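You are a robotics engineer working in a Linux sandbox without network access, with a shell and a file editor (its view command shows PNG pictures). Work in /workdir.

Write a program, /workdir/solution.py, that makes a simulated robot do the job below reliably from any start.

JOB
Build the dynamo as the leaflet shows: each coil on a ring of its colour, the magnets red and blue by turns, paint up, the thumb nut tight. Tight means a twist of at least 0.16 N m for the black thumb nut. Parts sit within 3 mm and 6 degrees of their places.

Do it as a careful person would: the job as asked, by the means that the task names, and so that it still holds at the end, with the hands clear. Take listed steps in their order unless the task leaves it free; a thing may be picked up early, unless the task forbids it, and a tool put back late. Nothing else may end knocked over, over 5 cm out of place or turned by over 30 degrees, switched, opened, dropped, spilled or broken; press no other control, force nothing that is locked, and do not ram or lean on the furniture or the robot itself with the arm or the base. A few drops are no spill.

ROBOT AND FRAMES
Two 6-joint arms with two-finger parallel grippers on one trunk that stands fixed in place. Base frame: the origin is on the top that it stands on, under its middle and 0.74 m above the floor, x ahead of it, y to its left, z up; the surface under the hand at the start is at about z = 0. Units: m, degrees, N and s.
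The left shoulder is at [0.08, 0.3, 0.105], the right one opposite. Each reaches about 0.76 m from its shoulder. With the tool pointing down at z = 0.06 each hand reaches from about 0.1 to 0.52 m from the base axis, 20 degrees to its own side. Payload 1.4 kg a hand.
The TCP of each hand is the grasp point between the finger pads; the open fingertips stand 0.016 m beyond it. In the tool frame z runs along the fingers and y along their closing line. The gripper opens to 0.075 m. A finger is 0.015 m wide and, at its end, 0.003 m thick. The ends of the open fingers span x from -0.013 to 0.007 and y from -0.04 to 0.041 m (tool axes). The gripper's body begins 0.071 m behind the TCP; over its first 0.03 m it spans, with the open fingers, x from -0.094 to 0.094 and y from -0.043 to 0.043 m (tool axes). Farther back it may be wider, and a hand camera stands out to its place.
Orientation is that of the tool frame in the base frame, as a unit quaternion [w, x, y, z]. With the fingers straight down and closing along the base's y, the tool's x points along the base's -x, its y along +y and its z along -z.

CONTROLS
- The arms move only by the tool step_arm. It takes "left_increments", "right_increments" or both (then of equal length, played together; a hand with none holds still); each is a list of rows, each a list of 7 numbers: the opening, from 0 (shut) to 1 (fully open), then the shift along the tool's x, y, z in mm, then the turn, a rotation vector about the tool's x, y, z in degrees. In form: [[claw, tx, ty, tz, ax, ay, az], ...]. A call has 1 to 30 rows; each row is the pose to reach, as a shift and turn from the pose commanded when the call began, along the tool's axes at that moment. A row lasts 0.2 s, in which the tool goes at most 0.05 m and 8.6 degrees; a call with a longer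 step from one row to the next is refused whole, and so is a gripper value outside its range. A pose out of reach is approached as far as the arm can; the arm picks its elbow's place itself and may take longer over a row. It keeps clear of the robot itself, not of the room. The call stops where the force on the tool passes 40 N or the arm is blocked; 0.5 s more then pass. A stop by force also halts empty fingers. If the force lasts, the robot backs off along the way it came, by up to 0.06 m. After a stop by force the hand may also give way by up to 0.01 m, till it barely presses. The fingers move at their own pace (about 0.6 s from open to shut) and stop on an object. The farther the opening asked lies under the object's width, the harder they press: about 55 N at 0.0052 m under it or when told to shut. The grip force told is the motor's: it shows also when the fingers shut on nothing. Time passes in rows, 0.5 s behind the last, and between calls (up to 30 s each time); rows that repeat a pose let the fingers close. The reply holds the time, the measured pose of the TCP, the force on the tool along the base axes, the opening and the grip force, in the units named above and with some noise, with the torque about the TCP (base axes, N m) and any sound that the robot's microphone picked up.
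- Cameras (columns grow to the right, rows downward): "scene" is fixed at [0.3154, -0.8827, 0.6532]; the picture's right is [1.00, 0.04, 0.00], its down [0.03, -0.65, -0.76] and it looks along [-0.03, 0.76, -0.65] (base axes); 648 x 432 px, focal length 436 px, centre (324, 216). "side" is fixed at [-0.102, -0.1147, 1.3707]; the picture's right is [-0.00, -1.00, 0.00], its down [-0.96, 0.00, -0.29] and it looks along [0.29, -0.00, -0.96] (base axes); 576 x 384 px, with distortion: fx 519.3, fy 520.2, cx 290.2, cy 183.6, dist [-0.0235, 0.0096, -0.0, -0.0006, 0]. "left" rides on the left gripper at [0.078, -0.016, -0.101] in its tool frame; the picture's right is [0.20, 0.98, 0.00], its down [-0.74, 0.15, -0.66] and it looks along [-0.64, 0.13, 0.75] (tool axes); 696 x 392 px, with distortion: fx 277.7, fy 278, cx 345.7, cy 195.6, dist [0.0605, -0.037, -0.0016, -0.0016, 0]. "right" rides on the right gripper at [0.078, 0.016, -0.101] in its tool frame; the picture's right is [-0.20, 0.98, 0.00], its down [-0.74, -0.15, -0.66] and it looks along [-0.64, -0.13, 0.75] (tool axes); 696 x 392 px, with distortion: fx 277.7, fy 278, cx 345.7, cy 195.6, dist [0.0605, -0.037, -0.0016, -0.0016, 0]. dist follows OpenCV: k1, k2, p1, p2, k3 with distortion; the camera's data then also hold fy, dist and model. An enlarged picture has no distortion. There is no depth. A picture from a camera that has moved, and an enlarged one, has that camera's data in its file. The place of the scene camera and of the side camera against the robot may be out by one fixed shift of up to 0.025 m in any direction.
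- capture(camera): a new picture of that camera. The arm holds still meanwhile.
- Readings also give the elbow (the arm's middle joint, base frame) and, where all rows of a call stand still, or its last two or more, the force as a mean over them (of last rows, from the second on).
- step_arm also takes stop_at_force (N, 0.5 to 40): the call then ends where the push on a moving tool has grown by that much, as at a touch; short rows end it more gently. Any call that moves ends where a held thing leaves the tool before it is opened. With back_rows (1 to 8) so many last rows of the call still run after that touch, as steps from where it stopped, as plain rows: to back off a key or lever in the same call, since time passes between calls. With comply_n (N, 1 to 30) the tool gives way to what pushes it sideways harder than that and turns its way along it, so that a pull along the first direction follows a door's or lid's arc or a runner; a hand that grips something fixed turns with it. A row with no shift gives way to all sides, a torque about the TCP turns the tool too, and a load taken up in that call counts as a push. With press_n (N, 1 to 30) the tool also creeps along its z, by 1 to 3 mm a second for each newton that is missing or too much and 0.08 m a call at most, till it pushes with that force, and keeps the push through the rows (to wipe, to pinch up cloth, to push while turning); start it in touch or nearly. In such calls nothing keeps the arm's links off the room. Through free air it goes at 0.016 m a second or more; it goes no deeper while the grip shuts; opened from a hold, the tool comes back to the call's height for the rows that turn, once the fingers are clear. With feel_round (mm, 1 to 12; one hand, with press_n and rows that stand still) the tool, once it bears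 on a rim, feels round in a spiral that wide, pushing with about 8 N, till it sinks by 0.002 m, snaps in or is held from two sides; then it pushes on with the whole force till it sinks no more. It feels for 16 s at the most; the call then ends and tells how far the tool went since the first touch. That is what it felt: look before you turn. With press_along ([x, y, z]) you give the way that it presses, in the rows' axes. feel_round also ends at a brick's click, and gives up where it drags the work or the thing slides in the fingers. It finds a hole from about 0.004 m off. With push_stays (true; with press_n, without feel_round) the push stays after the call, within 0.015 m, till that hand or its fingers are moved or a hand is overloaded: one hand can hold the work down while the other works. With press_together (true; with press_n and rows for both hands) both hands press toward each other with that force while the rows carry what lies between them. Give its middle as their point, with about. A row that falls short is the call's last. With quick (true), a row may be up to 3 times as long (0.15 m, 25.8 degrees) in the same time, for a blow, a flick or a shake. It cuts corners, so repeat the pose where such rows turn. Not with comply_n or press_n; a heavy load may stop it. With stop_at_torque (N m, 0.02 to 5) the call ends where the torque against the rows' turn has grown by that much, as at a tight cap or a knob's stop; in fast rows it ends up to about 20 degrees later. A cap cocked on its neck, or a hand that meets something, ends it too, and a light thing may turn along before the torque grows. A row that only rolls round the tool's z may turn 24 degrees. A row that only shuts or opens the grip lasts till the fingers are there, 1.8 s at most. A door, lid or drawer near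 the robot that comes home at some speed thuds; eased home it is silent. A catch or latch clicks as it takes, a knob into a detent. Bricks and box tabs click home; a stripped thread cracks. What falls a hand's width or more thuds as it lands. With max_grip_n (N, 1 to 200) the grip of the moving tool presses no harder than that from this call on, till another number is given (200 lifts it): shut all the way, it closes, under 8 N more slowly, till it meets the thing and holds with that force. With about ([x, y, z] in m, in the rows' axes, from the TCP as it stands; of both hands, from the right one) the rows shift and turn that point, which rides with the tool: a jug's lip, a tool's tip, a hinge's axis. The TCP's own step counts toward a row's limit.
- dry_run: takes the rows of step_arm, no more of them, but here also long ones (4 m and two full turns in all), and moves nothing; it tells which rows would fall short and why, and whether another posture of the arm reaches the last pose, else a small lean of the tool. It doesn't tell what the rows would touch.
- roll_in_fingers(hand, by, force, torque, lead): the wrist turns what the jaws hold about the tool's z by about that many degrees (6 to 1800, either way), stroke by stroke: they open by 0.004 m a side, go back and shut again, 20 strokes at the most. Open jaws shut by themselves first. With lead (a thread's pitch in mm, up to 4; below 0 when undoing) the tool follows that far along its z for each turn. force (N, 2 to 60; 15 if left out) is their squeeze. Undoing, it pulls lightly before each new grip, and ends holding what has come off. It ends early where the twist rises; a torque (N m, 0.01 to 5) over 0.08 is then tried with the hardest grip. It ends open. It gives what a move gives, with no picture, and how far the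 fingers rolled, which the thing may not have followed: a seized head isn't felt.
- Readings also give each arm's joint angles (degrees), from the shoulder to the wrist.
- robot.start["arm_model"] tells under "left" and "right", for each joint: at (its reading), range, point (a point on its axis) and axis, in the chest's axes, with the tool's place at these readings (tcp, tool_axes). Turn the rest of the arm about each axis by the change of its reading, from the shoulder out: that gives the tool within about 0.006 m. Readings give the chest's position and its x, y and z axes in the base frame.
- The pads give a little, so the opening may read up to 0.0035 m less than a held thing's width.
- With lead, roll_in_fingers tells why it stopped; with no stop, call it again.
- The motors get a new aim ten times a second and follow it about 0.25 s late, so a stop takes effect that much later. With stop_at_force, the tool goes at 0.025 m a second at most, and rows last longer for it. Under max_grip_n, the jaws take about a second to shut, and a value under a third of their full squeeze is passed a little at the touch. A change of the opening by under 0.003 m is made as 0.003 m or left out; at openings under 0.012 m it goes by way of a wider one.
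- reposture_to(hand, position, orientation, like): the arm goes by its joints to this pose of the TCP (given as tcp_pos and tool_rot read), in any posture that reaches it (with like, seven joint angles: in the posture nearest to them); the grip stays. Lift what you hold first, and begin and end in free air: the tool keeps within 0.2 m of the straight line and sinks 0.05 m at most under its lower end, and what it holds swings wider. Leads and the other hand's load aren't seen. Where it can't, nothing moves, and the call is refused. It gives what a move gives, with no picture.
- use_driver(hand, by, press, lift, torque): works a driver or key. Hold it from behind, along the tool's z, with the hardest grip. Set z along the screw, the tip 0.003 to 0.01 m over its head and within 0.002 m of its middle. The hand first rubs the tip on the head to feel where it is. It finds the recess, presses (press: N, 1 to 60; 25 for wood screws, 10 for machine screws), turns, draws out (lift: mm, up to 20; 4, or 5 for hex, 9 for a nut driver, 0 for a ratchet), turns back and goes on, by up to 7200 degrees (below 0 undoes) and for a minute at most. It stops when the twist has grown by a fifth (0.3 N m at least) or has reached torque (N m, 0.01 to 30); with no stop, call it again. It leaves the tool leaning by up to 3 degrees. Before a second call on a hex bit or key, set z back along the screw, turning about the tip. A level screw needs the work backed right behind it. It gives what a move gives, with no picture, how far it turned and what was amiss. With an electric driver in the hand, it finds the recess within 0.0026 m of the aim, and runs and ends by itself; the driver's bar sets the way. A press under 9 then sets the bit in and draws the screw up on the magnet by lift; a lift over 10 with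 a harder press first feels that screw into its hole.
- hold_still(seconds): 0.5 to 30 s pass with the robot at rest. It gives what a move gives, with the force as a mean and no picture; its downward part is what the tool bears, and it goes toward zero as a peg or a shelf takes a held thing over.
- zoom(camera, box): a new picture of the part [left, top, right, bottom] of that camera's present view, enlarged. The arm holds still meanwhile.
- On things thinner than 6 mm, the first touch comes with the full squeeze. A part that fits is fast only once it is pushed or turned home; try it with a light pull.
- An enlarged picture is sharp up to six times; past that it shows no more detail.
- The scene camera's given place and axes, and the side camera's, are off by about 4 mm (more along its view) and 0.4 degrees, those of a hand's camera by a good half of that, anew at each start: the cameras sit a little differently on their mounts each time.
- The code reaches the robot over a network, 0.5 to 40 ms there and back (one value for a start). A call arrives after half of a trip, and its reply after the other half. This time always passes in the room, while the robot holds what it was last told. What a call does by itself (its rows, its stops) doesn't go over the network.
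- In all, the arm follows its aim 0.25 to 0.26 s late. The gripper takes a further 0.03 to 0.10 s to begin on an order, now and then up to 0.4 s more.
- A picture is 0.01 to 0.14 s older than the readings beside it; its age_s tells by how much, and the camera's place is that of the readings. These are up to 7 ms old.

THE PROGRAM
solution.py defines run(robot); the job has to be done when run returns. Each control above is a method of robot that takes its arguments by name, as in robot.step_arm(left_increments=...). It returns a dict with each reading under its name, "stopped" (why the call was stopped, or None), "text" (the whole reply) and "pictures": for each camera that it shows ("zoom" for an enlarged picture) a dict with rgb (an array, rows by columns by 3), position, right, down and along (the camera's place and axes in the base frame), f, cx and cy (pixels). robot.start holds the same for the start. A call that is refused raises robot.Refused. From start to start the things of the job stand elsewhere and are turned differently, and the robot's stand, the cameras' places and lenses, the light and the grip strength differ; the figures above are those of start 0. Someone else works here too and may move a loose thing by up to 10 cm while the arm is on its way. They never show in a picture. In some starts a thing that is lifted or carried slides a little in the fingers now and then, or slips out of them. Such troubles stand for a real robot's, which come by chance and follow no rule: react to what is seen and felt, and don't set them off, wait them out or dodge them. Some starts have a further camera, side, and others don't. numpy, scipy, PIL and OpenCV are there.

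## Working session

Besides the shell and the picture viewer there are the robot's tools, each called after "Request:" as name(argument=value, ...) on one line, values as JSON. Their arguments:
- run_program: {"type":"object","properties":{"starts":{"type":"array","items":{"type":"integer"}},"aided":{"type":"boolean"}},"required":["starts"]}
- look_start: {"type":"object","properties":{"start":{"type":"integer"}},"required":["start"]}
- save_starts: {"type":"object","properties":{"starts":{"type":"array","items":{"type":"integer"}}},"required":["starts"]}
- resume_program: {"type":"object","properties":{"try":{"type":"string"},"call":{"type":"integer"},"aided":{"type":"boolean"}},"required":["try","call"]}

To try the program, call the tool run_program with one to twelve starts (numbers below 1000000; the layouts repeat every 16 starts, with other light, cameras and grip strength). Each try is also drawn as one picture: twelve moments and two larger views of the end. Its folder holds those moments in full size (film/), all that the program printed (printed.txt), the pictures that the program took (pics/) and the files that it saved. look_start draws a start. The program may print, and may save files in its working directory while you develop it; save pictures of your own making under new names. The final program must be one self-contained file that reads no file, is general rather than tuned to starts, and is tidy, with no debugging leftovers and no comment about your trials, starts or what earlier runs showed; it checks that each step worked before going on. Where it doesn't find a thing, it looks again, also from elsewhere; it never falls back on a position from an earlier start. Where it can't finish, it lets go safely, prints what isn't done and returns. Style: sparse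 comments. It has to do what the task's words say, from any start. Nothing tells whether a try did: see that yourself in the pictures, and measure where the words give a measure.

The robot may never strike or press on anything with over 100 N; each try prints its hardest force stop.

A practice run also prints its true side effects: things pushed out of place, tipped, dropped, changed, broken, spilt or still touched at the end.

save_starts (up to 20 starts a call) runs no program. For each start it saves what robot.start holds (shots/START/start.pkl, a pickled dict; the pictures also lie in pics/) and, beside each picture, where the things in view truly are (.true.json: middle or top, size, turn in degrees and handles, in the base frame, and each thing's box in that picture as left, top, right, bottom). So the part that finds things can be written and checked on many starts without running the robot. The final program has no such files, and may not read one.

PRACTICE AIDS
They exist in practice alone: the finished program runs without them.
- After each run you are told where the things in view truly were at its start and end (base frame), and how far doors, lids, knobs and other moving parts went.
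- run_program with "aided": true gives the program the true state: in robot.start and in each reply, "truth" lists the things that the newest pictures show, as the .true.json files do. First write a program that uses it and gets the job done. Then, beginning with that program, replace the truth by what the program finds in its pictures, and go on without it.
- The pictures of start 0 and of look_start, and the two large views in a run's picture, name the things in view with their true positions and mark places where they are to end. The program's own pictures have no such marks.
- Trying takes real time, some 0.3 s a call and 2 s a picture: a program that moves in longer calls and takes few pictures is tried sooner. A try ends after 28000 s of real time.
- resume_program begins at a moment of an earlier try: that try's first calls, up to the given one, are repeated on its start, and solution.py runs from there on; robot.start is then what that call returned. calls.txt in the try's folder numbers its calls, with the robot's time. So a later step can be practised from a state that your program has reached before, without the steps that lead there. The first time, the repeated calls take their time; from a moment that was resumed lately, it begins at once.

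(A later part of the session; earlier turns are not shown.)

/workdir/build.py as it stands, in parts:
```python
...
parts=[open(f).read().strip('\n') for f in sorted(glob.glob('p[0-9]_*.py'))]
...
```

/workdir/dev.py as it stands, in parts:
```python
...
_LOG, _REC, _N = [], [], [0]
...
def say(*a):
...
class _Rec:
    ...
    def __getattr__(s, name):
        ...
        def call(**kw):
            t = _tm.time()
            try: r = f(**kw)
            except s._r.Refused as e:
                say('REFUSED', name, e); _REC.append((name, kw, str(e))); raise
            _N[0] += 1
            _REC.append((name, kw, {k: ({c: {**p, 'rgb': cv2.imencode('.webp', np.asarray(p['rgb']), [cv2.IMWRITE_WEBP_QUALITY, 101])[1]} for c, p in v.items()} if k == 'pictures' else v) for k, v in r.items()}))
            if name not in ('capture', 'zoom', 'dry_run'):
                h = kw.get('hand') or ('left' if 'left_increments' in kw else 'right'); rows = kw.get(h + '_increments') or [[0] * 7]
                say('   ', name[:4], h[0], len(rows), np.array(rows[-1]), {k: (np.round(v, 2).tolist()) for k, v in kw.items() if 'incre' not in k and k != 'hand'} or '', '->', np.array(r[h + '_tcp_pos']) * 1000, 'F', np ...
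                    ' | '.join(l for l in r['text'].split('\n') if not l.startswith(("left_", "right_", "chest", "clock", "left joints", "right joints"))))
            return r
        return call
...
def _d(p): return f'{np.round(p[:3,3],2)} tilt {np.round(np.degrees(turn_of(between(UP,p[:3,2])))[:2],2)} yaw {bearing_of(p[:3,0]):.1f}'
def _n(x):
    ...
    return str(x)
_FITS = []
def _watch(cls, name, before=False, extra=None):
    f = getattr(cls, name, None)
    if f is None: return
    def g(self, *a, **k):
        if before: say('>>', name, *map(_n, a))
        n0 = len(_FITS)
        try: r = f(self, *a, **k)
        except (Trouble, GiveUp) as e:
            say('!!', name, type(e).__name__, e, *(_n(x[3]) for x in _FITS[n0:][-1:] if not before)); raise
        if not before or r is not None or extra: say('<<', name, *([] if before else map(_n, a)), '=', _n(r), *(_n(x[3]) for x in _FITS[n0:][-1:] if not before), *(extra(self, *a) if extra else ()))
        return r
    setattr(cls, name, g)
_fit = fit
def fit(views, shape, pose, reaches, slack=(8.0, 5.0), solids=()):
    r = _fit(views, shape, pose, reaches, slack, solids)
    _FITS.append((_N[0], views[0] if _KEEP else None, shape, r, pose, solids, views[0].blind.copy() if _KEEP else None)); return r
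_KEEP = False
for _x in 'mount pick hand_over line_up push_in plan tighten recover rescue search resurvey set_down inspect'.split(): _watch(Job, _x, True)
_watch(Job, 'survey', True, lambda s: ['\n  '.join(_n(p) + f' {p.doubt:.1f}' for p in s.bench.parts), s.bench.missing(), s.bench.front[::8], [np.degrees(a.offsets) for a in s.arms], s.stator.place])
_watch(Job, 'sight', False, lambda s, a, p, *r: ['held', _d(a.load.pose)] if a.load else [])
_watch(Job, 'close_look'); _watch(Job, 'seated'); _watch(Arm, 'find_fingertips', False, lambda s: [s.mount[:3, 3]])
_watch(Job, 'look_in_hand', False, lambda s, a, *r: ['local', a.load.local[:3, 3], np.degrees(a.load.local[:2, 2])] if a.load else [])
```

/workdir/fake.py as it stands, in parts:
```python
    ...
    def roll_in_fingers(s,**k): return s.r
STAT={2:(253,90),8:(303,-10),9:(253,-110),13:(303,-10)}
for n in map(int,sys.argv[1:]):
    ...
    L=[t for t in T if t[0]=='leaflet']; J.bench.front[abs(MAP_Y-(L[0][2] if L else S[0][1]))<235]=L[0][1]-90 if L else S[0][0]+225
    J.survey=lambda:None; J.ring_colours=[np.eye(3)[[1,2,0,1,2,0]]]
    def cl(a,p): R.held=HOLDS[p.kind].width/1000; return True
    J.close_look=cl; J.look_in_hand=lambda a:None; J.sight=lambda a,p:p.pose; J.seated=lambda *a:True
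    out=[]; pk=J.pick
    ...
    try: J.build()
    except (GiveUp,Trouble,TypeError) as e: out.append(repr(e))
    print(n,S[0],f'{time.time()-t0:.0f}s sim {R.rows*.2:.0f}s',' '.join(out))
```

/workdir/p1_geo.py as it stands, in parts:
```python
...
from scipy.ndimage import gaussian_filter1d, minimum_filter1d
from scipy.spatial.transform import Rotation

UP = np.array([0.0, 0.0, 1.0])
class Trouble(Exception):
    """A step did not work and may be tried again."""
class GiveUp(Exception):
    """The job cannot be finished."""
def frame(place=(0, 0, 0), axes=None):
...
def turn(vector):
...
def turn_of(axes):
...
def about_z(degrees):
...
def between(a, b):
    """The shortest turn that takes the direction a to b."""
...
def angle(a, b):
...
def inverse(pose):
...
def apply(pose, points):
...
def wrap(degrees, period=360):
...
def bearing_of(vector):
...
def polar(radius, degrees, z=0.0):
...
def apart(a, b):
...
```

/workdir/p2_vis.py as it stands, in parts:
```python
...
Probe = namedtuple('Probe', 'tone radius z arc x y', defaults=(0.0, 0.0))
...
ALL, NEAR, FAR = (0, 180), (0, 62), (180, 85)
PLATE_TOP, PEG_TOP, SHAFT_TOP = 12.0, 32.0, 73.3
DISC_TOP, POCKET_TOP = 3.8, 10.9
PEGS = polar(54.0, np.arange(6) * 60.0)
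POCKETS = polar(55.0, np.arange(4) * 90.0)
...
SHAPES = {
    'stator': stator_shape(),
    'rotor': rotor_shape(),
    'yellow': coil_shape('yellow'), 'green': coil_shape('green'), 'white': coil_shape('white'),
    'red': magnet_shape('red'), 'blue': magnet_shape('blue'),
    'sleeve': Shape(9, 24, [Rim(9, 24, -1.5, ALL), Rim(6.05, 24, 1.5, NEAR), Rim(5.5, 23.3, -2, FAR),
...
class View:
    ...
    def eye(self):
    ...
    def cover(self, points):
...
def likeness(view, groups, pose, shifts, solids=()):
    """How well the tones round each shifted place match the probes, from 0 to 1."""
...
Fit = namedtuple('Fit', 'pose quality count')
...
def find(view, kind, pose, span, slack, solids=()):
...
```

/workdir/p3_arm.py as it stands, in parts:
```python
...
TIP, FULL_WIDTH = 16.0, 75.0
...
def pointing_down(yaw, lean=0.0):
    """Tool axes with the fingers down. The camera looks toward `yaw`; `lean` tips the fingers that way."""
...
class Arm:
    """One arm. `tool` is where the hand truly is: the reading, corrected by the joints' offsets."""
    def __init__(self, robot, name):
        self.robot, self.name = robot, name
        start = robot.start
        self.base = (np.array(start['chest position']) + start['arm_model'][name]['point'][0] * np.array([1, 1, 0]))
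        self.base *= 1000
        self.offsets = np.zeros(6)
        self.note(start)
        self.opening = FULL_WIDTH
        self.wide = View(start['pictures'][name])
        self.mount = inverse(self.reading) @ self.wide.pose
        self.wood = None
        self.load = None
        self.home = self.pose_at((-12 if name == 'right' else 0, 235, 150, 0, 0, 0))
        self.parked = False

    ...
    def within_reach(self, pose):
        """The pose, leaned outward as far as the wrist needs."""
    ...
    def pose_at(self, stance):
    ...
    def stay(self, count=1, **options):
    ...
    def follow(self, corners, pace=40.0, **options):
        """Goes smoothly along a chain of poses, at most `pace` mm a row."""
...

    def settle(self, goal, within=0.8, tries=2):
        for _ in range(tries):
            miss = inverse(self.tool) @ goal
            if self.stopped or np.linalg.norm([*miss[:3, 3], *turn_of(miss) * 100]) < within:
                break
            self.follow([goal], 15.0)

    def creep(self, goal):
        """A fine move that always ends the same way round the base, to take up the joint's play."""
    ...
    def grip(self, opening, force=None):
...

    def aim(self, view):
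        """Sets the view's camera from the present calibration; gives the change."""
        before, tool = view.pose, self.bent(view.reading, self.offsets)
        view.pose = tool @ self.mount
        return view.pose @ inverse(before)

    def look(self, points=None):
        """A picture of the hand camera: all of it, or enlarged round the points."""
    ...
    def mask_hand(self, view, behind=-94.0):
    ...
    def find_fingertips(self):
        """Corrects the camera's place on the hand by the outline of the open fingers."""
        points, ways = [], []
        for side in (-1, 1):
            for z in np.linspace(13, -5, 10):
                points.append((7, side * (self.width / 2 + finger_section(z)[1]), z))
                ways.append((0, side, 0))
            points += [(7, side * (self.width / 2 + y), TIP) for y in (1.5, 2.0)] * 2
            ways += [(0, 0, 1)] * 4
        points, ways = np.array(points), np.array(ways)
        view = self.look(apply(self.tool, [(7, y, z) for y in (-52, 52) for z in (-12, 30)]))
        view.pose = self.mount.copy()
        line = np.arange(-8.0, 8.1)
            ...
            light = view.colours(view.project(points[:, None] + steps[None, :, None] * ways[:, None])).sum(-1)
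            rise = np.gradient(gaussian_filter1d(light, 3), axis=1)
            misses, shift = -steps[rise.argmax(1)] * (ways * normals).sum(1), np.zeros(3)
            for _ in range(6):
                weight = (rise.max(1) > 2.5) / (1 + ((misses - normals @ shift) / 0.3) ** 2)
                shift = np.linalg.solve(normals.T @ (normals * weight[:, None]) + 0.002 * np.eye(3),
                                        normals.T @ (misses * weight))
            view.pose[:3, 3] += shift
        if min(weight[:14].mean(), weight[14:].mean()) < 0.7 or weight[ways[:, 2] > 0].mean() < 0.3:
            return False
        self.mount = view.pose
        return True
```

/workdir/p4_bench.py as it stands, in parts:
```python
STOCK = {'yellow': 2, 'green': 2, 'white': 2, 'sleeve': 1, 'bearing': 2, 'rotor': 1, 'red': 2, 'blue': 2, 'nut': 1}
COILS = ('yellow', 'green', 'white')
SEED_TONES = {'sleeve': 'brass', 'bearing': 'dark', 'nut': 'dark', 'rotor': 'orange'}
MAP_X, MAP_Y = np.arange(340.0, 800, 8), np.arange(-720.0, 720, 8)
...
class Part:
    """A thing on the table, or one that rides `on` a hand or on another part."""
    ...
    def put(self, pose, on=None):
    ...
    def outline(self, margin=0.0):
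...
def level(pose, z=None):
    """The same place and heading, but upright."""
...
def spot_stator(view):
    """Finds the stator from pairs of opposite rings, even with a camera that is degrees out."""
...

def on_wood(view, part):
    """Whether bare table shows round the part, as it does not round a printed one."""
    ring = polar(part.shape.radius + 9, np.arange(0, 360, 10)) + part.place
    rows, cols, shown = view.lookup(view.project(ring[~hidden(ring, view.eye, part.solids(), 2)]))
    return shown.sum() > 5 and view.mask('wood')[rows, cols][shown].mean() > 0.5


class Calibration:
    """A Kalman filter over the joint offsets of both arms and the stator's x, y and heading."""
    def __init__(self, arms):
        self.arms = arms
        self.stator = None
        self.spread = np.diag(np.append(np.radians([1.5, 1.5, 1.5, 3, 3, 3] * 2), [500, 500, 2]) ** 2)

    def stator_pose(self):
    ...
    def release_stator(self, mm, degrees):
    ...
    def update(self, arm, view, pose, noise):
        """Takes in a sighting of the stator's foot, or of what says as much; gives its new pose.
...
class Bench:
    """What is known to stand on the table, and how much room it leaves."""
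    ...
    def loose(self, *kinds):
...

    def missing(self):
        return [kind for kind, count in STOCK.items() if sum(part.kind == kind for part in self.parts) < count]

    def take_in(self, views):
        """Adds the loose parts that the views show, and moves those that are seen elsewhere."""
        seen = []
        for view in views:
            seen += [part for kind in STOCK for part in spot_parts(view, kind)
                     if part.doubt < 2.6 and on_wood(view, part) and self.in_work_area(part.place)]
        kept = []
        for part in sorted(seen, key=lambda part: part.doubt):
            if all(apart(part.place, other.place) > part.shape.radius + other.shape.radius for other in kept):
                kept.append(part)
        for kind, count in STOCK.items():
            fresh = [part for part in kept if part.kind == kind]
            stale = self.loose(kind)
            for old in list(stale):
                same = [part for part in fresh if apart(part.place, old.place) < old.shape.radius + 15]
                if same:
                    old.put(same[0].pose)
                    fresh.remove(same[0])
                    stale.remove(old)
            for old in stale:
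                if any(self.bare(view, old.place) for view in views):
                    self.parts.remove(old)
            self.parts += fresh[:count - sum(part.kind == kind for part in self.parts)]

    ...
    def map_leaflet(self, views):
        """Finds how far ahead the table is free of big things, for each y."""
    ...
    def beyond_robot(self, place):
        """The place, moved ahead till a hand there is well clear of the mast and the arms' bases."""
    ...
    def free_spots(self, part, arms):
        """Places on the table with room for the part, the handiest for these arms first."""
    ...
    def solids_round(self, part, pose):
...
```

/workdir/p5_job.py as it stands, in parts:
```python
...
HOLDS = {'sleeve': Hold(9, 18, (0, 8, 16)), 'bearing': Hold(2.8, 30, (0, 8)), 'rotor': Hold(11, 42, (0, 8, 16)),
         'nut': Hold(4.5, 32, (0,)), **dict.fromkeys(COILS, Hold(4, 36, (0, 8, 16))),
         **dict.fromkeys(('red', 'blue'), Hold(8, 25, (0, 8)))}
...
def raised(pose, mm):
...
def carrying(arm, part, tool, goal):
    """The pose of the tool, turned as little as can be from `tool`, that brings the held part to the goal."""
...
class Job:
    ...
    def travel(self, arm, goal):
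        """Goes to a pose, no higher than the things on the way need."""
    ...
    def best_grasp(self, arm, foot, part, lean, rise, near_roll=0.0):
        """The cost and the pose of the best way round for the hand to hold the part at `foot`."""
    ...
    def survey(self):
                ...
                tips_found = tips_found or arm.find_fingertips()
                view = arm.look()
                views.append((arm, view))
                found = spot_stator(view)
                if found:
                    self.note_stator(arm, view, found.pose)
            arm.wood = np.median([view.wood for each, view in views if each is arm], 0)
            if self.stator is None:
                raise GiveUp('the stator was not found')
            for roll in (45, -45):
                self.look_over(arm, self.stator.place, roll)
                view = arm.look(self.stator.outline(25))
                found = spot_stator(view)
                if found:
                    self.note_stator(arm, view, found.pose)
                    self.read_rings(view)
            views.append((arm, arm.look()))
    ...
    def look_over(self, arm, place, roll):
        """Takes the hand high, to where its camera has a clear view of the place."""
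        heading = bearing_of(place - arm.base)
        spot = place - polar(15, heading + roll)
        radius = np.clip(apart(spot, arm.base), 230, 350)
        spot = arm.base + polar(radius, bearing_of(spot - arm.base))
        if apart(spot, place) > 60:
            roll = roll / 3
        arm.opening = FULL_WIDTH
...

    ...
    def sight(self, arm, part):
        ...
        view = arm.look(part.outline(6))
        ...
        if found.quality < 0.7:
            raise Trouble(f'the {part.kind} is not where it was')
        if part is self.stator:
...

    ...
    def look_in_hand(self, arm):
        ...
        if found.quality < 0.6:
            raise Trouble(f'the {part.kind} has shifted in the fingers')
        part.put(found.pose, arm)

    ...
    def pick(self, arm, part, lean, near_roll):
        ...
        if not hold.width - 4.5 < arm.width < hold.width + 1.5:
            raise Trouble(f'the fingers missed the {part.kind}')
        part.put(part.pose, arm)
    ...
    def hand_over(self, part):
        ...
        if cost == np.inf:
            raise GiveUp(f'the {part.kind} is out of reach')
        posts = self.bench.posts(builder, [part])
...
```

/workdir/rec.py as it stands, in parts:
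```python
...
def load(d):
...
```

```bash
cd /workdir && rm -f .gitignore; mkdir -p bak/1 && mv p5_job.py bak/1/ && cp p*.py bak/1/ && cat > p6_look.py <<'E'
STATOR_NOISE = (0.5, 0.5, 0.5, 0.003, 0.003, 0.003)
ROTOR_NOISE = (1.0, 1.0, 0.7, 0.012, 0.012, np.inf)
HEIGHT_NOISE = (np.inf, np.inf, 0.8, np.inf, np.inf, np.inf)


class Looker(Mover):
    """Finds things with the hand cameras, and calibrates the arms on what it sees."""

    def __init__(self, robot):
        self.right, self.left = arms = [Arm(robot, 'right'), Arm(robot, 'left')]
        super().__init__(robot, Bench(arms))
        self.calibration = Calibration(arms)
        self.ring_votes = np.zeros((len(PEGS), len(COILS)))

    @property
    def stator(self):
        return self.bench.stator

    def lookouts(self, arm, radius=290, shift=0):
        """Poses from which the arm's camera covers its half of the table. None goes near the left wall."""
        for heading in np.array((-35, -8, 19, 46) if arm is self.right else (-58, -31, -4, 23)) + shift:
            pose = arm.pose_at((heading, radius, 150, 90, 0, 0))
            if pose[1, 3] < (160 if self.stator is None else max(self.stator.place[1] + 340, 160)):
                yield pose

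    def survey(self):
        views = []
        for arm in self.arms:
            for pose in self.lookouts(arm):
                arm.opening = 14.0 if arm.tips_found else FULL_WIDTH
                self.travel(arm, pose)
                arm.find_fingertips()
                view = arm.look()
                views.append((arm, view))
                found = spot_stator(view)
                if found:
                    self.note_stator(arm, view, found.pose)
            arm.wood = np.median([view.wood for each, view in views if each is arm], 0)
            if self.stator is None:
                raise GiveUp('the stator was not found')
            for roll in (45, -45):
                self.look_over(arm, self.stator.place, roll)
                view = arm.look(self.stator.outline(25))
                found = spot_stator(view)
                if found:
                    self.note_stator(arm, view, found.pose)
                    self.read_rings(view)
            views.append((arm, arm.look()))
        for arm, view in views:
            arm.aim(view)
        views = [view for _, view in views]
        self.bench.map_leaflet(views)
        self.bench.take_in(views)

    def look_over(self, arm, place, roll=0.0):
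        """Takes the hand high, to where its camera has a clear view of the place."""
        heading = bearing_of(place - arm.base)
        spot = place - polar(15, heading + roll)
        spot = arm.base + polar(np.clip(apart(spot, arm.base), 230, 350), bearing_of(spot - arm.base))
        spot = self.bench.beyond_robot(spot)
        if apart(spot, place) > 60:
            roll = roll / 3
        arm.opening = FULL_WIDTH if arm.load is None else 0.0
        self.travel(arm, frame((*spot[:2], 135), pointing_down(bearing_of(spot - arm.base) + roll)))

    def nearer_arm(self, place):
        return min(self.arms, key=lambda arm: apart(arm.base, place) + 60 * arm.parked)

    def search(self, kind):
        """Looks for a part whose place is not known: round where it was last, then all over the table."""
        near = self.bench.last_seen.get(kind)
        if near is not None:
            arm = self.nearer_arm(near)
            for roll in (0, 60, -60):
                self.look_over(arm, near, roll)
                self.bench.take_in([arm.look()])
                if kind not in self.bench.missing():
                    return True
        for radius, shift in ((290, 13), (360, 0), (235, 6)):
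            for arm in sorted(self.arms, key=lambda arm: arm.parked):
                for pose in self.lookouts(arm, radius, shift):
                    arm.opening = 14.0
                    self.travel(arm, pose)
                    self.bench.take_in([arm.look()])
                    if kind not in self.bench.missing():
                        return True
        return False

    def note_stator(self, arm, view, pose):
        pose = self.calibration.update(arm, view, pose, STATOR_NOISE)
        if self.stator is None:
            self.bench.stator = Part('stator', np.eye(4))
        self.stator.put(self.calibration.stator_pose())
        slip = wrap(bearing_of(self.stator.pose[:3, 0]) - bearing_of(pose[:3, 0]))
        return pose @ frame(axes=about_z(60 * round(slip / 60)))

    def read_rings(self, view):
        self.ring_votes += [[likeness(view, [[Probe(colour, 18.4, PLATE_TOP, ALL, x, y)]], self.stator.pose,
                                      np.zeros((1, 3)))[0] for colour in COILS] for x, y, _ in PEGS]

    def sight(self, arm, wheel, span=7.0):
        """Where the stator or the mounted rotor is, as this hand sees it now. Checks the held part too."""
        held = arm.load
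        view = arm.look(np.vstack([wheel.outline(span)] + ([] if held is None else [held.outline()])))
        if held is not None:
            arm.mask_hand(view, 0.0)
            found = fit([view], held.shape, held.pose, (1, 0.6, 0.5), (1, 1))
            if found.quality < 0.7 or np.linalg.norm((found.pose - held.pose)[:2, 3]) > 0.7:
                self.look_in_hand(arm)
            arm.mask_hand(view)
            view.cover(held.outline(1))
        solids = self.bench.solids_round(wheel, wheel.pose)
        found = fit([view], wheel.shape, wheel.pose, (4, 2.5, 1.5, 0.6, 0.5), (3, 1.5), solids)
        if found.quality < 0.85:
            found = max(found, find(view, wheel.kind, wheel.pose, span, (3, 1.5), solids), key=lambda fit: fit.quality)
        if found.quality < 0.75 or found.count < 50:
            raise Trouble(f'the {wheel.kind} is not where it was')
        if np.linalg.norm((found.pose - wheel.pose)[:2, 3]) > 8:
            self.calibration.release_stator(50, 20)
        if wheel is self.stator:
            return self.note_stator(arm, view, found.pose)
        drop = frame(-wheel.local[2, 3] * UP)
        pose = self.calibration.update(arm, view, found.pose @ drop, ROTOR_NOISE) @ inverse(drop)
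        self.stator.put(self.calibration.stator_pose())
        wheel.put(frame(wheel.place, level(pose)[:3, :3]), wheel.on)
        return pose

    def close_look(self, arm, part):
        """Finds exactly where a loose part stands."""
        view = arm.look(part.outline(14))
        found = find(view, part.kind, part.pose, 16, (4, 1.0), self.bench.solids_round(part, part.pose))
        if found.quality < 0.72 or not looks_like(view, part.kind, found.pose):
            self.bench.lose(part)
            raise Trouble(f'the {part.kind} is not where it was')
        part.put(level(self.calibration.update(arm, view, found.pose, HEIGHT_NOISE)))

    def look_in_hand(self, arm):
        part = arm.load
        view = arm.look(part.outline(8))
        arm.mask_hand(view, 0.0)
        found = Fit(part.pose, 0.0, 0)
        for tilt in (0, 12, -12, 24, -24):
            guess = arm.tool @ frame(axes=turn([0, np.radians(tilt), 0])) @ part.local
            found = max(found, find(view, part.kind, guess, 8, (2, 3)), key=lambda fit: fit.quality)
            if found.quality > 0.8:
                break
        if found.quality < 0.65:
            raise Trouble(f'the {part.kind} has shifted in the fingers')
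        part.put(found.pose, arm)

    def see_in_seat(self, arm, kind, seat):
        """The pose of a part of this kind relative to the seat, or None if there is none near it."""
        target = self.sight(arm, seat.on) @ frame(seat.place)
        sample = Part(kind, target)
        view = arm.look(sample.outline(8))
        solids = self.bench.solids_round(sample, target)
        found = Fit(target, 0.0, 0)
        for height in (0, 6):
            guess = find(view, kind, raised(target, height), 4, (4, 5), solids)
            found = max(found, guess, key=lambda fit: fit.quality)
            if found.quality > 0.85:
                break
        if found.quality > 0.65 and looks_like(view, kind, found.pose):
            return inverse(target) @ found.pose
        return None
E
cat > p7_job.py <<'E'
# Where a part belongs on another, the height at which it starts to go in, and how far above its
# place the fingers have to let it go.
Seat = namedtuple('Seat', 'on place entry short', defaults=(0.0,))
ROTOR_FOOT = 36.0
GRIP_FORCE, PUSH_FORCE = 30.0, 14.0
HOVER, AIM = 5.0, 0.9


class Job(Looker):
    def pick(self, arm, part, lean, near_roll):
        hold = HOLDS[part.kind]
        rise = max(solid.top for solid in part.solids()) - part.place[2] - hold.bite + 12
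        arm.opening = hold.width + 13
        for _ in range(4):
            _, grasp = self.best_grasp(arm, part.place, part, lean, near_roll=near_roll)
            if grasp is None:
                raise Trouble(f'there is no way to take the {part.kind}')
            self.travel(arm, raised(grasp, rise))
            arm.find_fingertips()
            before = part.place
            self.close_look(arm, part)
            if apart(before, part.place) < 7:
                break
        grasp = frame(part.place - before) @ grasp
        arm.follow([arm.within_reach(raised(grasp, rise - 6)), raised(grasp, 2)], 15.0, stop_at_force=22)
        if arm.stopped and arm.tool[2, 3] > grasp[2, 3] + 4:
            raise Trouble(f'the fingers met something beside the {part.kind}')
        arm.settle(grasp)
        arm.grip(0.0, GRIP_FORCE)
        if not hold.width - 4.5 < arm.width < hold.width + 1.5:
            raise Trouble(f'the fingers missed the {part.kind}')
        arm.take(part)
        self.look_in_hand(arm)

    def let_go(self, arm):
        part = arm.load
        arm.load = None
        part.put(part.pose)
        arm.grip(HOLDS[part.kind].width + 10)
        arm.follow([arm.within_reach(raised(arm.tool, 32))], 20.0)

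    def plan(self, part, seat):
        """The arm, the lean and the roll with which the part can be both taken and mounted."""
        options = []
        for lean in HOLDS[part.kind].leans:
            for arm in self.arms:
                there, place = self.best_grasp(arm, apply(seat.on.pose, seat.place), part, lean,
                                               seat.entry - seat.place[2] + HOVER + 1)
                if place is not None:
                    here, _ = self.best_grasp(arm, part.place, part, lean)
                    options.append((here + there + lean / 4, arm, lean, arm.stance(place)[3]))
            options.sort(key=lambda option: option[0])
            if options and options[0][0] < 3 + lean / 4:
                break
        return options[0][1:] if options and options[0][0] < 14 else None

    def free_place(self, arm, part, lean):
        """A pose of the hand that sets the part down where the arm nearer to the stator takes it with ease."""
        builder = min(self.arms, key=lambda arm: apart(arm.base, self.stator.place))
        options = []
        for spot in self.bench.free_spots(part, [builder, builder, arm]):
            cost, down = self.best_grasp(arm, spot, part, lean)
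            cost += self.best_grasp(builder, spot, part, 0)[0] + len(options) / 10
            options.append((cost, spot, down))
            if cost < 2:
                break
        cost, spot, down = min(options, key=lambda option: option[0], default=(np.inf, None, None))
        if cost == np.inf:
            raise GiveUp(f'there is no free place for the {part.kind}')
        return spot, down

    def set_down(self, arm, spot, down):
        part = arm.load
        self.travel(arm, raised(carrying(part, down, frame(spot)), 14))
        self.look_in_hand(arm)
        arm.follow([raised(carrying(part, down, frame(spot)), -2)], 5.0, stop_at_force=PUSH_FORCE)
        arm.check_hold()
        self.let_go(arm)
        part.put(level(part.pose, 0))

    def hand_over(self, part):
        options = []
        for lean in (0, 10, -12, 20, -22, 30, -32, 38):
            options += [(self.best_grasp(arm, part.place, part, lean)[0] + abs(lean) / 5, arm, lean)
                        for arm in self.arms]
            cost, arm, lean = min(options, key=lambda option: option[0])
            if cost < 5:
                break
        if cost == np.inf:
            raise GiveUp(f'the {part.kind} is out of reach')
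        spot, down = self.free_place(arm, part, lean)
        self.pick(arm, part, lean, arm.stance(down)[3])
        self.set_down(arm, spot, down)

    def fetch(self, kind, seat):
        """Takes a part of this kind into a hand that can mount it; gives the arm and its lean."""
        if not self.bench.loose(kind):
            self.search(kind)
        if not self.bench.loose(kind):
            raise GiveUp(f'the {kind} was not found')
        part = min(self.bench.loose(kind), key=lambda part: apart(part.place, self.stator.place))
        plan = self.plan(part, seat)
        if plan is None:
            self.hand_over(part)
            plan = self.plan(part, seat)
        if plan is None:
            raise Trouble(f'there is no way to mount the {kind}')
        arm, lean, roll = plan
        self.pick(arm, part, lean, roll)
        return arm, lean

    def bring(self, arm, seat, lean):
        """Carries the held part to above its seat."""
        part = arm.load
        height = seat.entry - seat.place[2] + HOVER
        target = seat.on.pose @ frame(seat.place)
        _, tool = self.best_grasp(arm, target[:3, 3], part, lean, height, arm.stance(arm.tool)[3])
        if tool is None:
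            raise Trouble(f'there is no way to mount the {part.kind}')
        if part.kind == 'rotor':
            # Over its seat the rotor hides the stator, so the last look is taken from beside it.
            stance = arm.stance(carrying(part, tool, raised(target, height + 5)))
            beside = arm.within_reach(arm.pose_at(stance - (np.degrees(105 / stance[1]), 0, 0, 0, 0, 0)))
            self.travel(arm, beside)
            arm.creep(beside)
            target = self.sight(arm, seat.on) @ frame(seat.place)
        self.travel(arm, carrying(part, tool, raised(target, height + 4)))
        self.look_in_hand(arm)

    def line_up(self, arm, seat):
        """Centres the held part just over its seat; gives the seat's pose as the hand sees it."""
        part = arm.load
        height = seat.entry - seat.place[2] + HOVER
        target = seat.on.pose @ frame(seat.place)
        for count in range(8):
            if part.kind != 'rotor':
                target = self.sight(arm, seat.on) @ frame(seat.place)
            miss = (inverse(target) @ part.pose)[:3, 3] - UP * height
            tilt = angle(target[:3, 2], part.pose[:3, 2])
            if count and np.hypot(*miss[:2]) < AIM + 0.05 * count and tilt < 1.2 and abs(miss[2]) < 3:
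                break
            goal = target @ frame(UP * height + (miss * 0.3 if count else 0))
            arm.creep(carrying(part, arm.tool, goal if tilt > 0.8 else frame(goal[:3, 3], part.pose[:3, :3])))
            arm.check_hold()
        return target

    def push_in(self, arm, seat, target, feel):
        """Lowers the held part into its seat; tells whether it went in."""
        part = arm.load
        up = target[:3, 2]

        def height():
            return (part.place - target[:3, 3]) @ up

        def over(mm):
            return frame(target[:3, 3] + up * mm - part.place) @ arm.tool

        entry = seat.entry - seat.place[2]
        arm.follow([over(height() - 1.5), over(seat.short - 3)], 5.0, stop_at_force=PUSH_FORCE)
        arm.check_hold()
        if height() > seat.short + 2 and (feel or part.kind == 'rotor'):
            arm.stay(2, press_n=8, feel_round=4, press_along=(arm.tool[:3, :3].T @ -up).tolist())
            arm.follow([raised(arm.tool, seat.short - 3 - height())], 5.0, stop_at_force=PUSH_FORCE)
            arm.check_hold()
        if height() < max(seat.short + 2, entry - 7) and (part.kind != 'rotor' or height() < 3):
            return True
        arm.follow([raised(arm.tool, entry + HOVER + 2 - height())], 10.0)
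        arm.check_hold()
        return False

    def tamp(self, arm, kind, seat):
        """Presses on a part that stands too high in its seat, with a fingertip on either side of its axis."""
        sample = Part(kind, seat.on.pose @ frame(seat.place))
        top = max(solid.top for solid in sample.solids()) - sample.place[2]
        axes = between(arm.tool[:3, 2], -UP) @ arm.tool[:3, :3]

        def pressing(target, height):
            return arm.within_reach(frame(target[:3, 3] + UP * (top + TIP + height), axes))

        arm.opening = HOLDS[kind].straddle
        height = seat.entry - seat.place[2] - top + 6 if kind in ('bearing', 'sleeve') else 14
        self.travel(arm, pressing(sample.pose, height))
        for _ in range(2):
            target = self.sight(arm, seat.on) @ frame(seat.place)
            arm.creep(pressing(target, height))
        arm.follow([pressing(target, -3)], 5.0, stop_at_force=PUSH_FORCE)
        arm.follow([pressing(target, height + 4)], 15.0)
        arm.grip(50.0)

    def seated(self, arm, kind, seat):
        """Whether a part of this kind sits in the seat; one that sticks is pressed home."""
        for _ in range(3):
            pose = self.see_in_seat(arm, kind, seat)
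            if pose is None or apart(pose[:3, 3], (0, 0)) > 3.5:
                return None
            if pose[2, 3] < 2 and angle(pose[:3, 2], UP) < 3:
                return seat.on.pose @ frame(seat.place, level(pose)[:3, :3])
            self.tamp(arm, kind, seat)
        return None

    def recover(self, wheel):
        """Frees the working hand, finds the dynamo again and sets down what the hand still holds."""
        arm = next(arm for arm in self.arms if not arm.parked)
        arm.stay()
        if arm.load is not None and not arm.holds():
            self.bench.lose(arm.load)
            arm.load = None
        if arm.load is None:
            arm.grip(arm.width + 12)
        arm.follow([arm.within_reach(raised(arm.tool, max(100 - arm.tool[2, 3], 15)))], 20.0)
        if arm.load is not None:
            lean = -np.degrees(np.arcsin(arm.load.local[0, 2]))
            self.set_down(arm, *self.free_place(arm, arm.load, lean))
        arm = self.nearer_arm(wheel.place)
        self.look_over(arm, wheel.place)
        self.sight(arm, wheel, 110)
        return arm

    def mount(self, kind, seat):
        tried = False
        for attempt in range(8):
            try:
                pose = None
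                if attempt:
                    arm = self.recover(seat.on)
                    pose = self.seated(arm, kind, seat) if tried else None
                if pose is None:
                    arm, lean = self.fetch(kind, seat)
                    tried, part = True, arm.load
                    self.bring(arm, seat, lean)
                    if not any(self.push_in(arm, seat, self.line_up(arm, seat), k > 0) for k in range(3)):
                        raise Trouble(f'the {kind} does not go in')
                    self.let_go(arm)
                    self.bench.lose(part)
                    if kind == 'rotor':
                        self.look_over(arm, seat.on.place)
                    pose = self.seated(arm, kind, seat)
                if pose is not None:
                    return self.bench.add(kind, pose, seat.on)
            except Trouble as trouble:
                print(f'Trying again: {trouble}.')
        raise GiveUp(f'the {kind} could not be mounted')

    def build(self):
        self.survey()
        for kind in self.bench.missing():
            if kind in self.bench.missing():
                self.search(kind)
        for peg, colour in zip(*linear_sum_assignment(-np.tile(self.ring_votes, 2))):
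            self.mount(COILS[colour % 3], Seat(self.stator, PEGS[peg] + UP * PLATE_TOP, PEG_TOP))
        self.mount('sleeve', Seat(self.stator, UP * PLATE_TOP, SHAFT_TOP))
        self.mount('bearing', Seat(self.stator, UP * ROTOR_FOOT, SHAFT_TOP))
        rotor = self.mount('rotor', Seat(self.stator, UP * ROTOR_FOOT, SHAFT_TOP))
        self.mount('bearing', Seat(rotor, UP * 19, SHAFT_TOP - ROTOR_FOOT, 5.0))
        for pocket, kind in zip(POCKETS, MAGNETS * 2):
            self.mount(kind, Seat(rotor, pocket + UP * DISC_TOP, POCKET_TOP))


def run(robot):
    Job(robot).build()
E
python3 - <<'E'
s=open('p1_geo.py').read()
s=s.replace("from scipy.spatial","from scipy.optimize import linear_sum_assignment\nfrom scipy.spatial")
open('p1_geo.py','w').write(s)
s=open('p4_bench.py').read()
s=s.replace("COILS = ('yellow', 'green', 'white')\n","COILS, MAGNETS = ('yellow', 'green', 'white'), ('red', 'blue')\n")
s=s.replace("def on_wood(",'''def looks_like(view, kind, pose):
    """Whether a coil or a magnet at this pose shows its colour on top."""
    return kind not in COILS + MAGNETS or likeness(view, SHAPES[kind].probes[:1], pose, np.zeros((1, 3)))[0] > 0.3


def on_wood(''')
s=s.replace("""        self.stator = None
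        self.front""","""        self.stator = None
        self.last_seen = {}
        self.front""")
s=s.replace("    def missing(self):",'''    def add(self, kind, pose, on):
        self.parts.append(Part(kind, pose))
        self.parts[-1].put(pose, on)
        return self.parts[-1]

    def lose(self, part):
        self.last_seen[part.kind] = part.place
        self.parts.remove(part)

    def missing(self):''')
s=s.replace("                    self.parts.remove(old)","                    self.lose(old)")
open('p4_bench.py','w').write(s)
s=open('p3_arm.py').read()
s=s.replace("        self.load = None\n","        self.tips_found = False\n        self.load, self.load_width = None, 0.0\n")
s=s.replace('''    def settle(self, goal, within=0.8, tries=2):
        for _ in range(tries):
            miss = inverse(self.tool) @ goal
            if self.stopped or np.linalg.norm([*miss[:3, 3], *turn_of(miss) * 100]) < within:
                break
            self.follow([goal], 15.0)
''','''    def settle(self, goal):
        for _ in range(2):
            miss = goal[:3, 3] - self.tool[:3, 3]
            if np.linalg.norm(miss) < 1.2:
                break
            self.follow([frame(0.75 * miss) @ self.tool], 15.0)
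''')
s=s.replace("    def aim(self, view):",'''    def take(self, part):
        part.put(part.pose, self)
        part.local[1, 3] = 0
        self.load, self.load_width = part, self.width

    def holds(self):
        return self.width > self.load_width - 4

    def check_hold(self):
        if self.load is not None and (not self.holds() or 'left the tool' in (self.stopped or '')):
            raise Trouble(f'the {self.load.kind} slipped out of the fingers')

    def aim(self, view):''')
s=s.replace('''open fingers."""
        points, ways = [], []''','''open fingers."""
        if self.tips_found:
            return
        points, ways = [], []''')
s=s.replace('''        if min(weight[:14].mean(), weight[14:].mean()) < 0.7 or weight[ways[:, 2] > 0].mean() < 0.3:
            return False
        self.mount = view.pose
        return True''','''        if min(weight[:14].mean(), weight[14:].mean()) > 0.7 and weight[ways[:, 2] > 0].mean() > 0.3:
            self.mount, self.tips_found = view.pose, True''')
open('p3_arm.py','w').write(s)
s=open('dev.py').read()
s=s[:s.index("_FITS = []")]+'''_FITS = []
def _best(n0): return [_n(max(_FITS[n0:], key=lambda x: (x[0], x[3].quality))[3])] if len(_FITS) > n0 else []
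def _watch(cls, name, before=False, extra=None):
    f = getattr(cls, name, None)
    if f is None: return
    def g(self, *a, **k):
        if before: say('>>', name, *map(_n, a))
        n0 = len(_FITS)
        try: r = f(self, *a, **k)
        except (Trouble, GiveUp) as e:
            if not hasattr(e, 'said'): say('!!', name, type(e).__name__, e, *(_best(n0) if not before else ()))
            e.said = 1; raise
        if not before or r is not None or extra: say('<<', name, *([] if before else map(_n, a)), *(('=', _n(r)) if r is not None else ()), *(_best(n0) if not before else ()), *(extra(self, *a) if extra else ()))
        return r
    setattr(cls, name, g)
_fit = fit
def fit(views, shape, pose, reaches, slack=(8.0, 5.0), solids=()):
    r = _fit(views, shape, pose, reaches, slack, solids)
    _FITS.append((_N[0], views[0] if _KEEP else None, shape, r, pose, solids, views[0].blind.copy() if _KEEP else None)); return r
_KEEP = False
for _x in 'mount pick hand_over push_in tighten recover rescue search set_down inspect tamp hunt right_up'.split(): _watch(Job, _x, True)
_watch(Job, 'survey', True, lambda s: ['\\n  '.join(_n(p) + f' {p.doubt:.1f}' for p in s.bench.parts), 'missing', s.bench.missing(), s.bench.front[::8], [np.degrees(a.offsets) for a in s.arms], s.stator.place, [a.tips_found for a in s.arms]])
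_sight = Job.sight
def _sight2(s, a, w, *r):
    n0 = len(_FITS)
    try: p = _sight(s, a, w, *r)
    except Trouble as e: say('!! sight', e, *_best(n0)); e.said = 1; raise
    f = max([x[3] for x in _FITS[n0:] if x[2] is w.shape], key=lambda f: f.quality)
    say('<< sight', w.kind, _d(p), f'q {f.quality:.2f} n {f.count} moved', np.linalg.norm((f.pose - p)[:3, 3]), *(['held', _d(inverse(p) @ a.load.pose)[:-9]] if a.load else [])); return p
Job.sight = _sight2
_watch(Job, 'close_look'); _watch(Job, 'see_in_seat'); _watch(Job, 'plan')
_watch(Job, 'look_in_hand', False, lambda s, a, *r: ['local', a.load.local[:3, 3], np.degrees(a.load.local[:2, 2])] if a.load else [])
'''
s=s.replace("""' | '.join(l for l in r['text'].split('\\n') if not l.startswith(("left_", "right_", "chest", "clock", "left joints", "right joints"))))""","""' | '.join(l for l in r['text'].split('\\n') if l != r['stopped'] and not l.startswith(("left_", "right_", "chest", "clock", "left joints", "right joints"))))""")
open('dev.py','w').write(s)
s=open('fake.py').read()
s=s.replace("STAT={2:(253,90)","STAT={2:(253,40)").replace("J.ring_colours=[np.eye(3)[[1,2,0,1,2,0]]]","J.ring_votes=np.eye(3)[[1,2,0,1,2,0]]; J.right.tips_found=J.left.tips_found=True")
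s=s.replace("J.sight=lambda a,p:p.pose; J.seated=lambda *a:True","J.sight=lambda a,p,*r:p.pose; J.see_in_seat=lambda *a:np.eye(4)").replace("except (GiveUp,Trouble,TypeError)","except (GiveUp,Trouble)")
open('fake.py','w').write(s)
E
python3 build.py; python3 fake.py 0 2 4 9 2>&1 | tail -30 & python3 fake.py 1 5 8 13 2>&1 | tail -30; wait
```

```text
1 (303.0, -210.0) 4s sim 255s gre:r0 whi:r0 yel:r0 gre:l0 gre:r0 whi:r0 yel:r16 sle:r0 bea:l0 bea:r0 rot:r0 bea:l0 bea:r0 red:r0 blu:r0 red:r0 blu:r0
5 (303.0, 90.0) 3s sim 214s gre:l0 whi:l0 yel:l0 gre:l0 whi:l0 yel:l0 sle:l0 bea:l0 rot:r16 bea:l0 red:l0 blu:l0 red:l0 blu:r0
8 (303, -10) 4s sim 222s gre:l0 whi:l0 yel:l0 gre:l0 whi:l0 yel:l0 sle:l0 bea:r0 rot:r0 bea:l0 red:r0 blu:l0 red:r0 blu:r0
13 (303, -10) 3s sim 208s gre:l0 whi:l0 yel:l0 gre:l0 whi:l0 yel:l0 sle:l0 bea:l0 rot:r0 bea:l0 red:r0 blu:r0 red:r0 blu:r0
0 (303.0, -110.0) 3s sim 223s gre:r0 whi:r0 yel:r0 gre:l0 whi:l16 yel:r0 sle:l16 bea:r0 rot:r0 bea:l0 bea:r0 red:r0 blu:r0 red:r0 blu:r0
2 (253, 40) 4s sim 219s gre:r0 whi:l0 yel:l0 gre:l0 whi:l0 yel:l0 sle:l0 bea:l0 rot:r0 bea:l0 red:l0 blu:r0 red:r0 blu:r0
4 (303.0, 90.0) 4s sim 237s gre:l0 whi:l0 yel:l0 gre:l0 whi:l0 yel:l0 sle:l0 bea:l0 rot:r16 bea:l-32 bea:l0 red:l0 blu:r0 blu:l0 red:l0 blu:r0
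9 (253, -110) 4s sim 215s gre:r0 whi:r0 yel:l0 gre:l0 whi:r0 yel:l16 sle:r0 bea:r0 rot:r0 bea:r0 red:r0 blu:r0 red:r0 blu:r0
```

```bash
cd /workdir && ls && wc -l p*.py
```

```text
V.py
bak
build.py
cal1.py
cal10.pkl
cal14.pkl
cal2.py
cal3.py
cal4.py
cal5.py
cal6.pkl
col.py
dev.py
exp_head.py
fake.py
fing.py
fits.py
lay.py
lg.sh
lm.py
m1.pkl
m1.py
m2.py
m3.py
m4.py
m5.py
m6.py
meas0.py
mkset.py
mont.py
p1_geo.py
p2_vis.py
p3_arm.py
p4_bench.py
p5_move.py
p6_look.py
p7_job.py
pics
rec.py
replay.py
runs
sets
sets.py
shots
solution.py
start0
t1.py
t2.py
t3.py
t4.py
t_survey.py
t_tip.py
truth.py
v
vz.py
x_dry.py
x_late.py
x_survey.py
   78 p1_geo.py
  353 p2_vis.py
  260 p3_arm.py
  264 p4_bench.py
  127 p5_move.py
  165 p6_look.py
  260 p7_job.py
 1507 total
```

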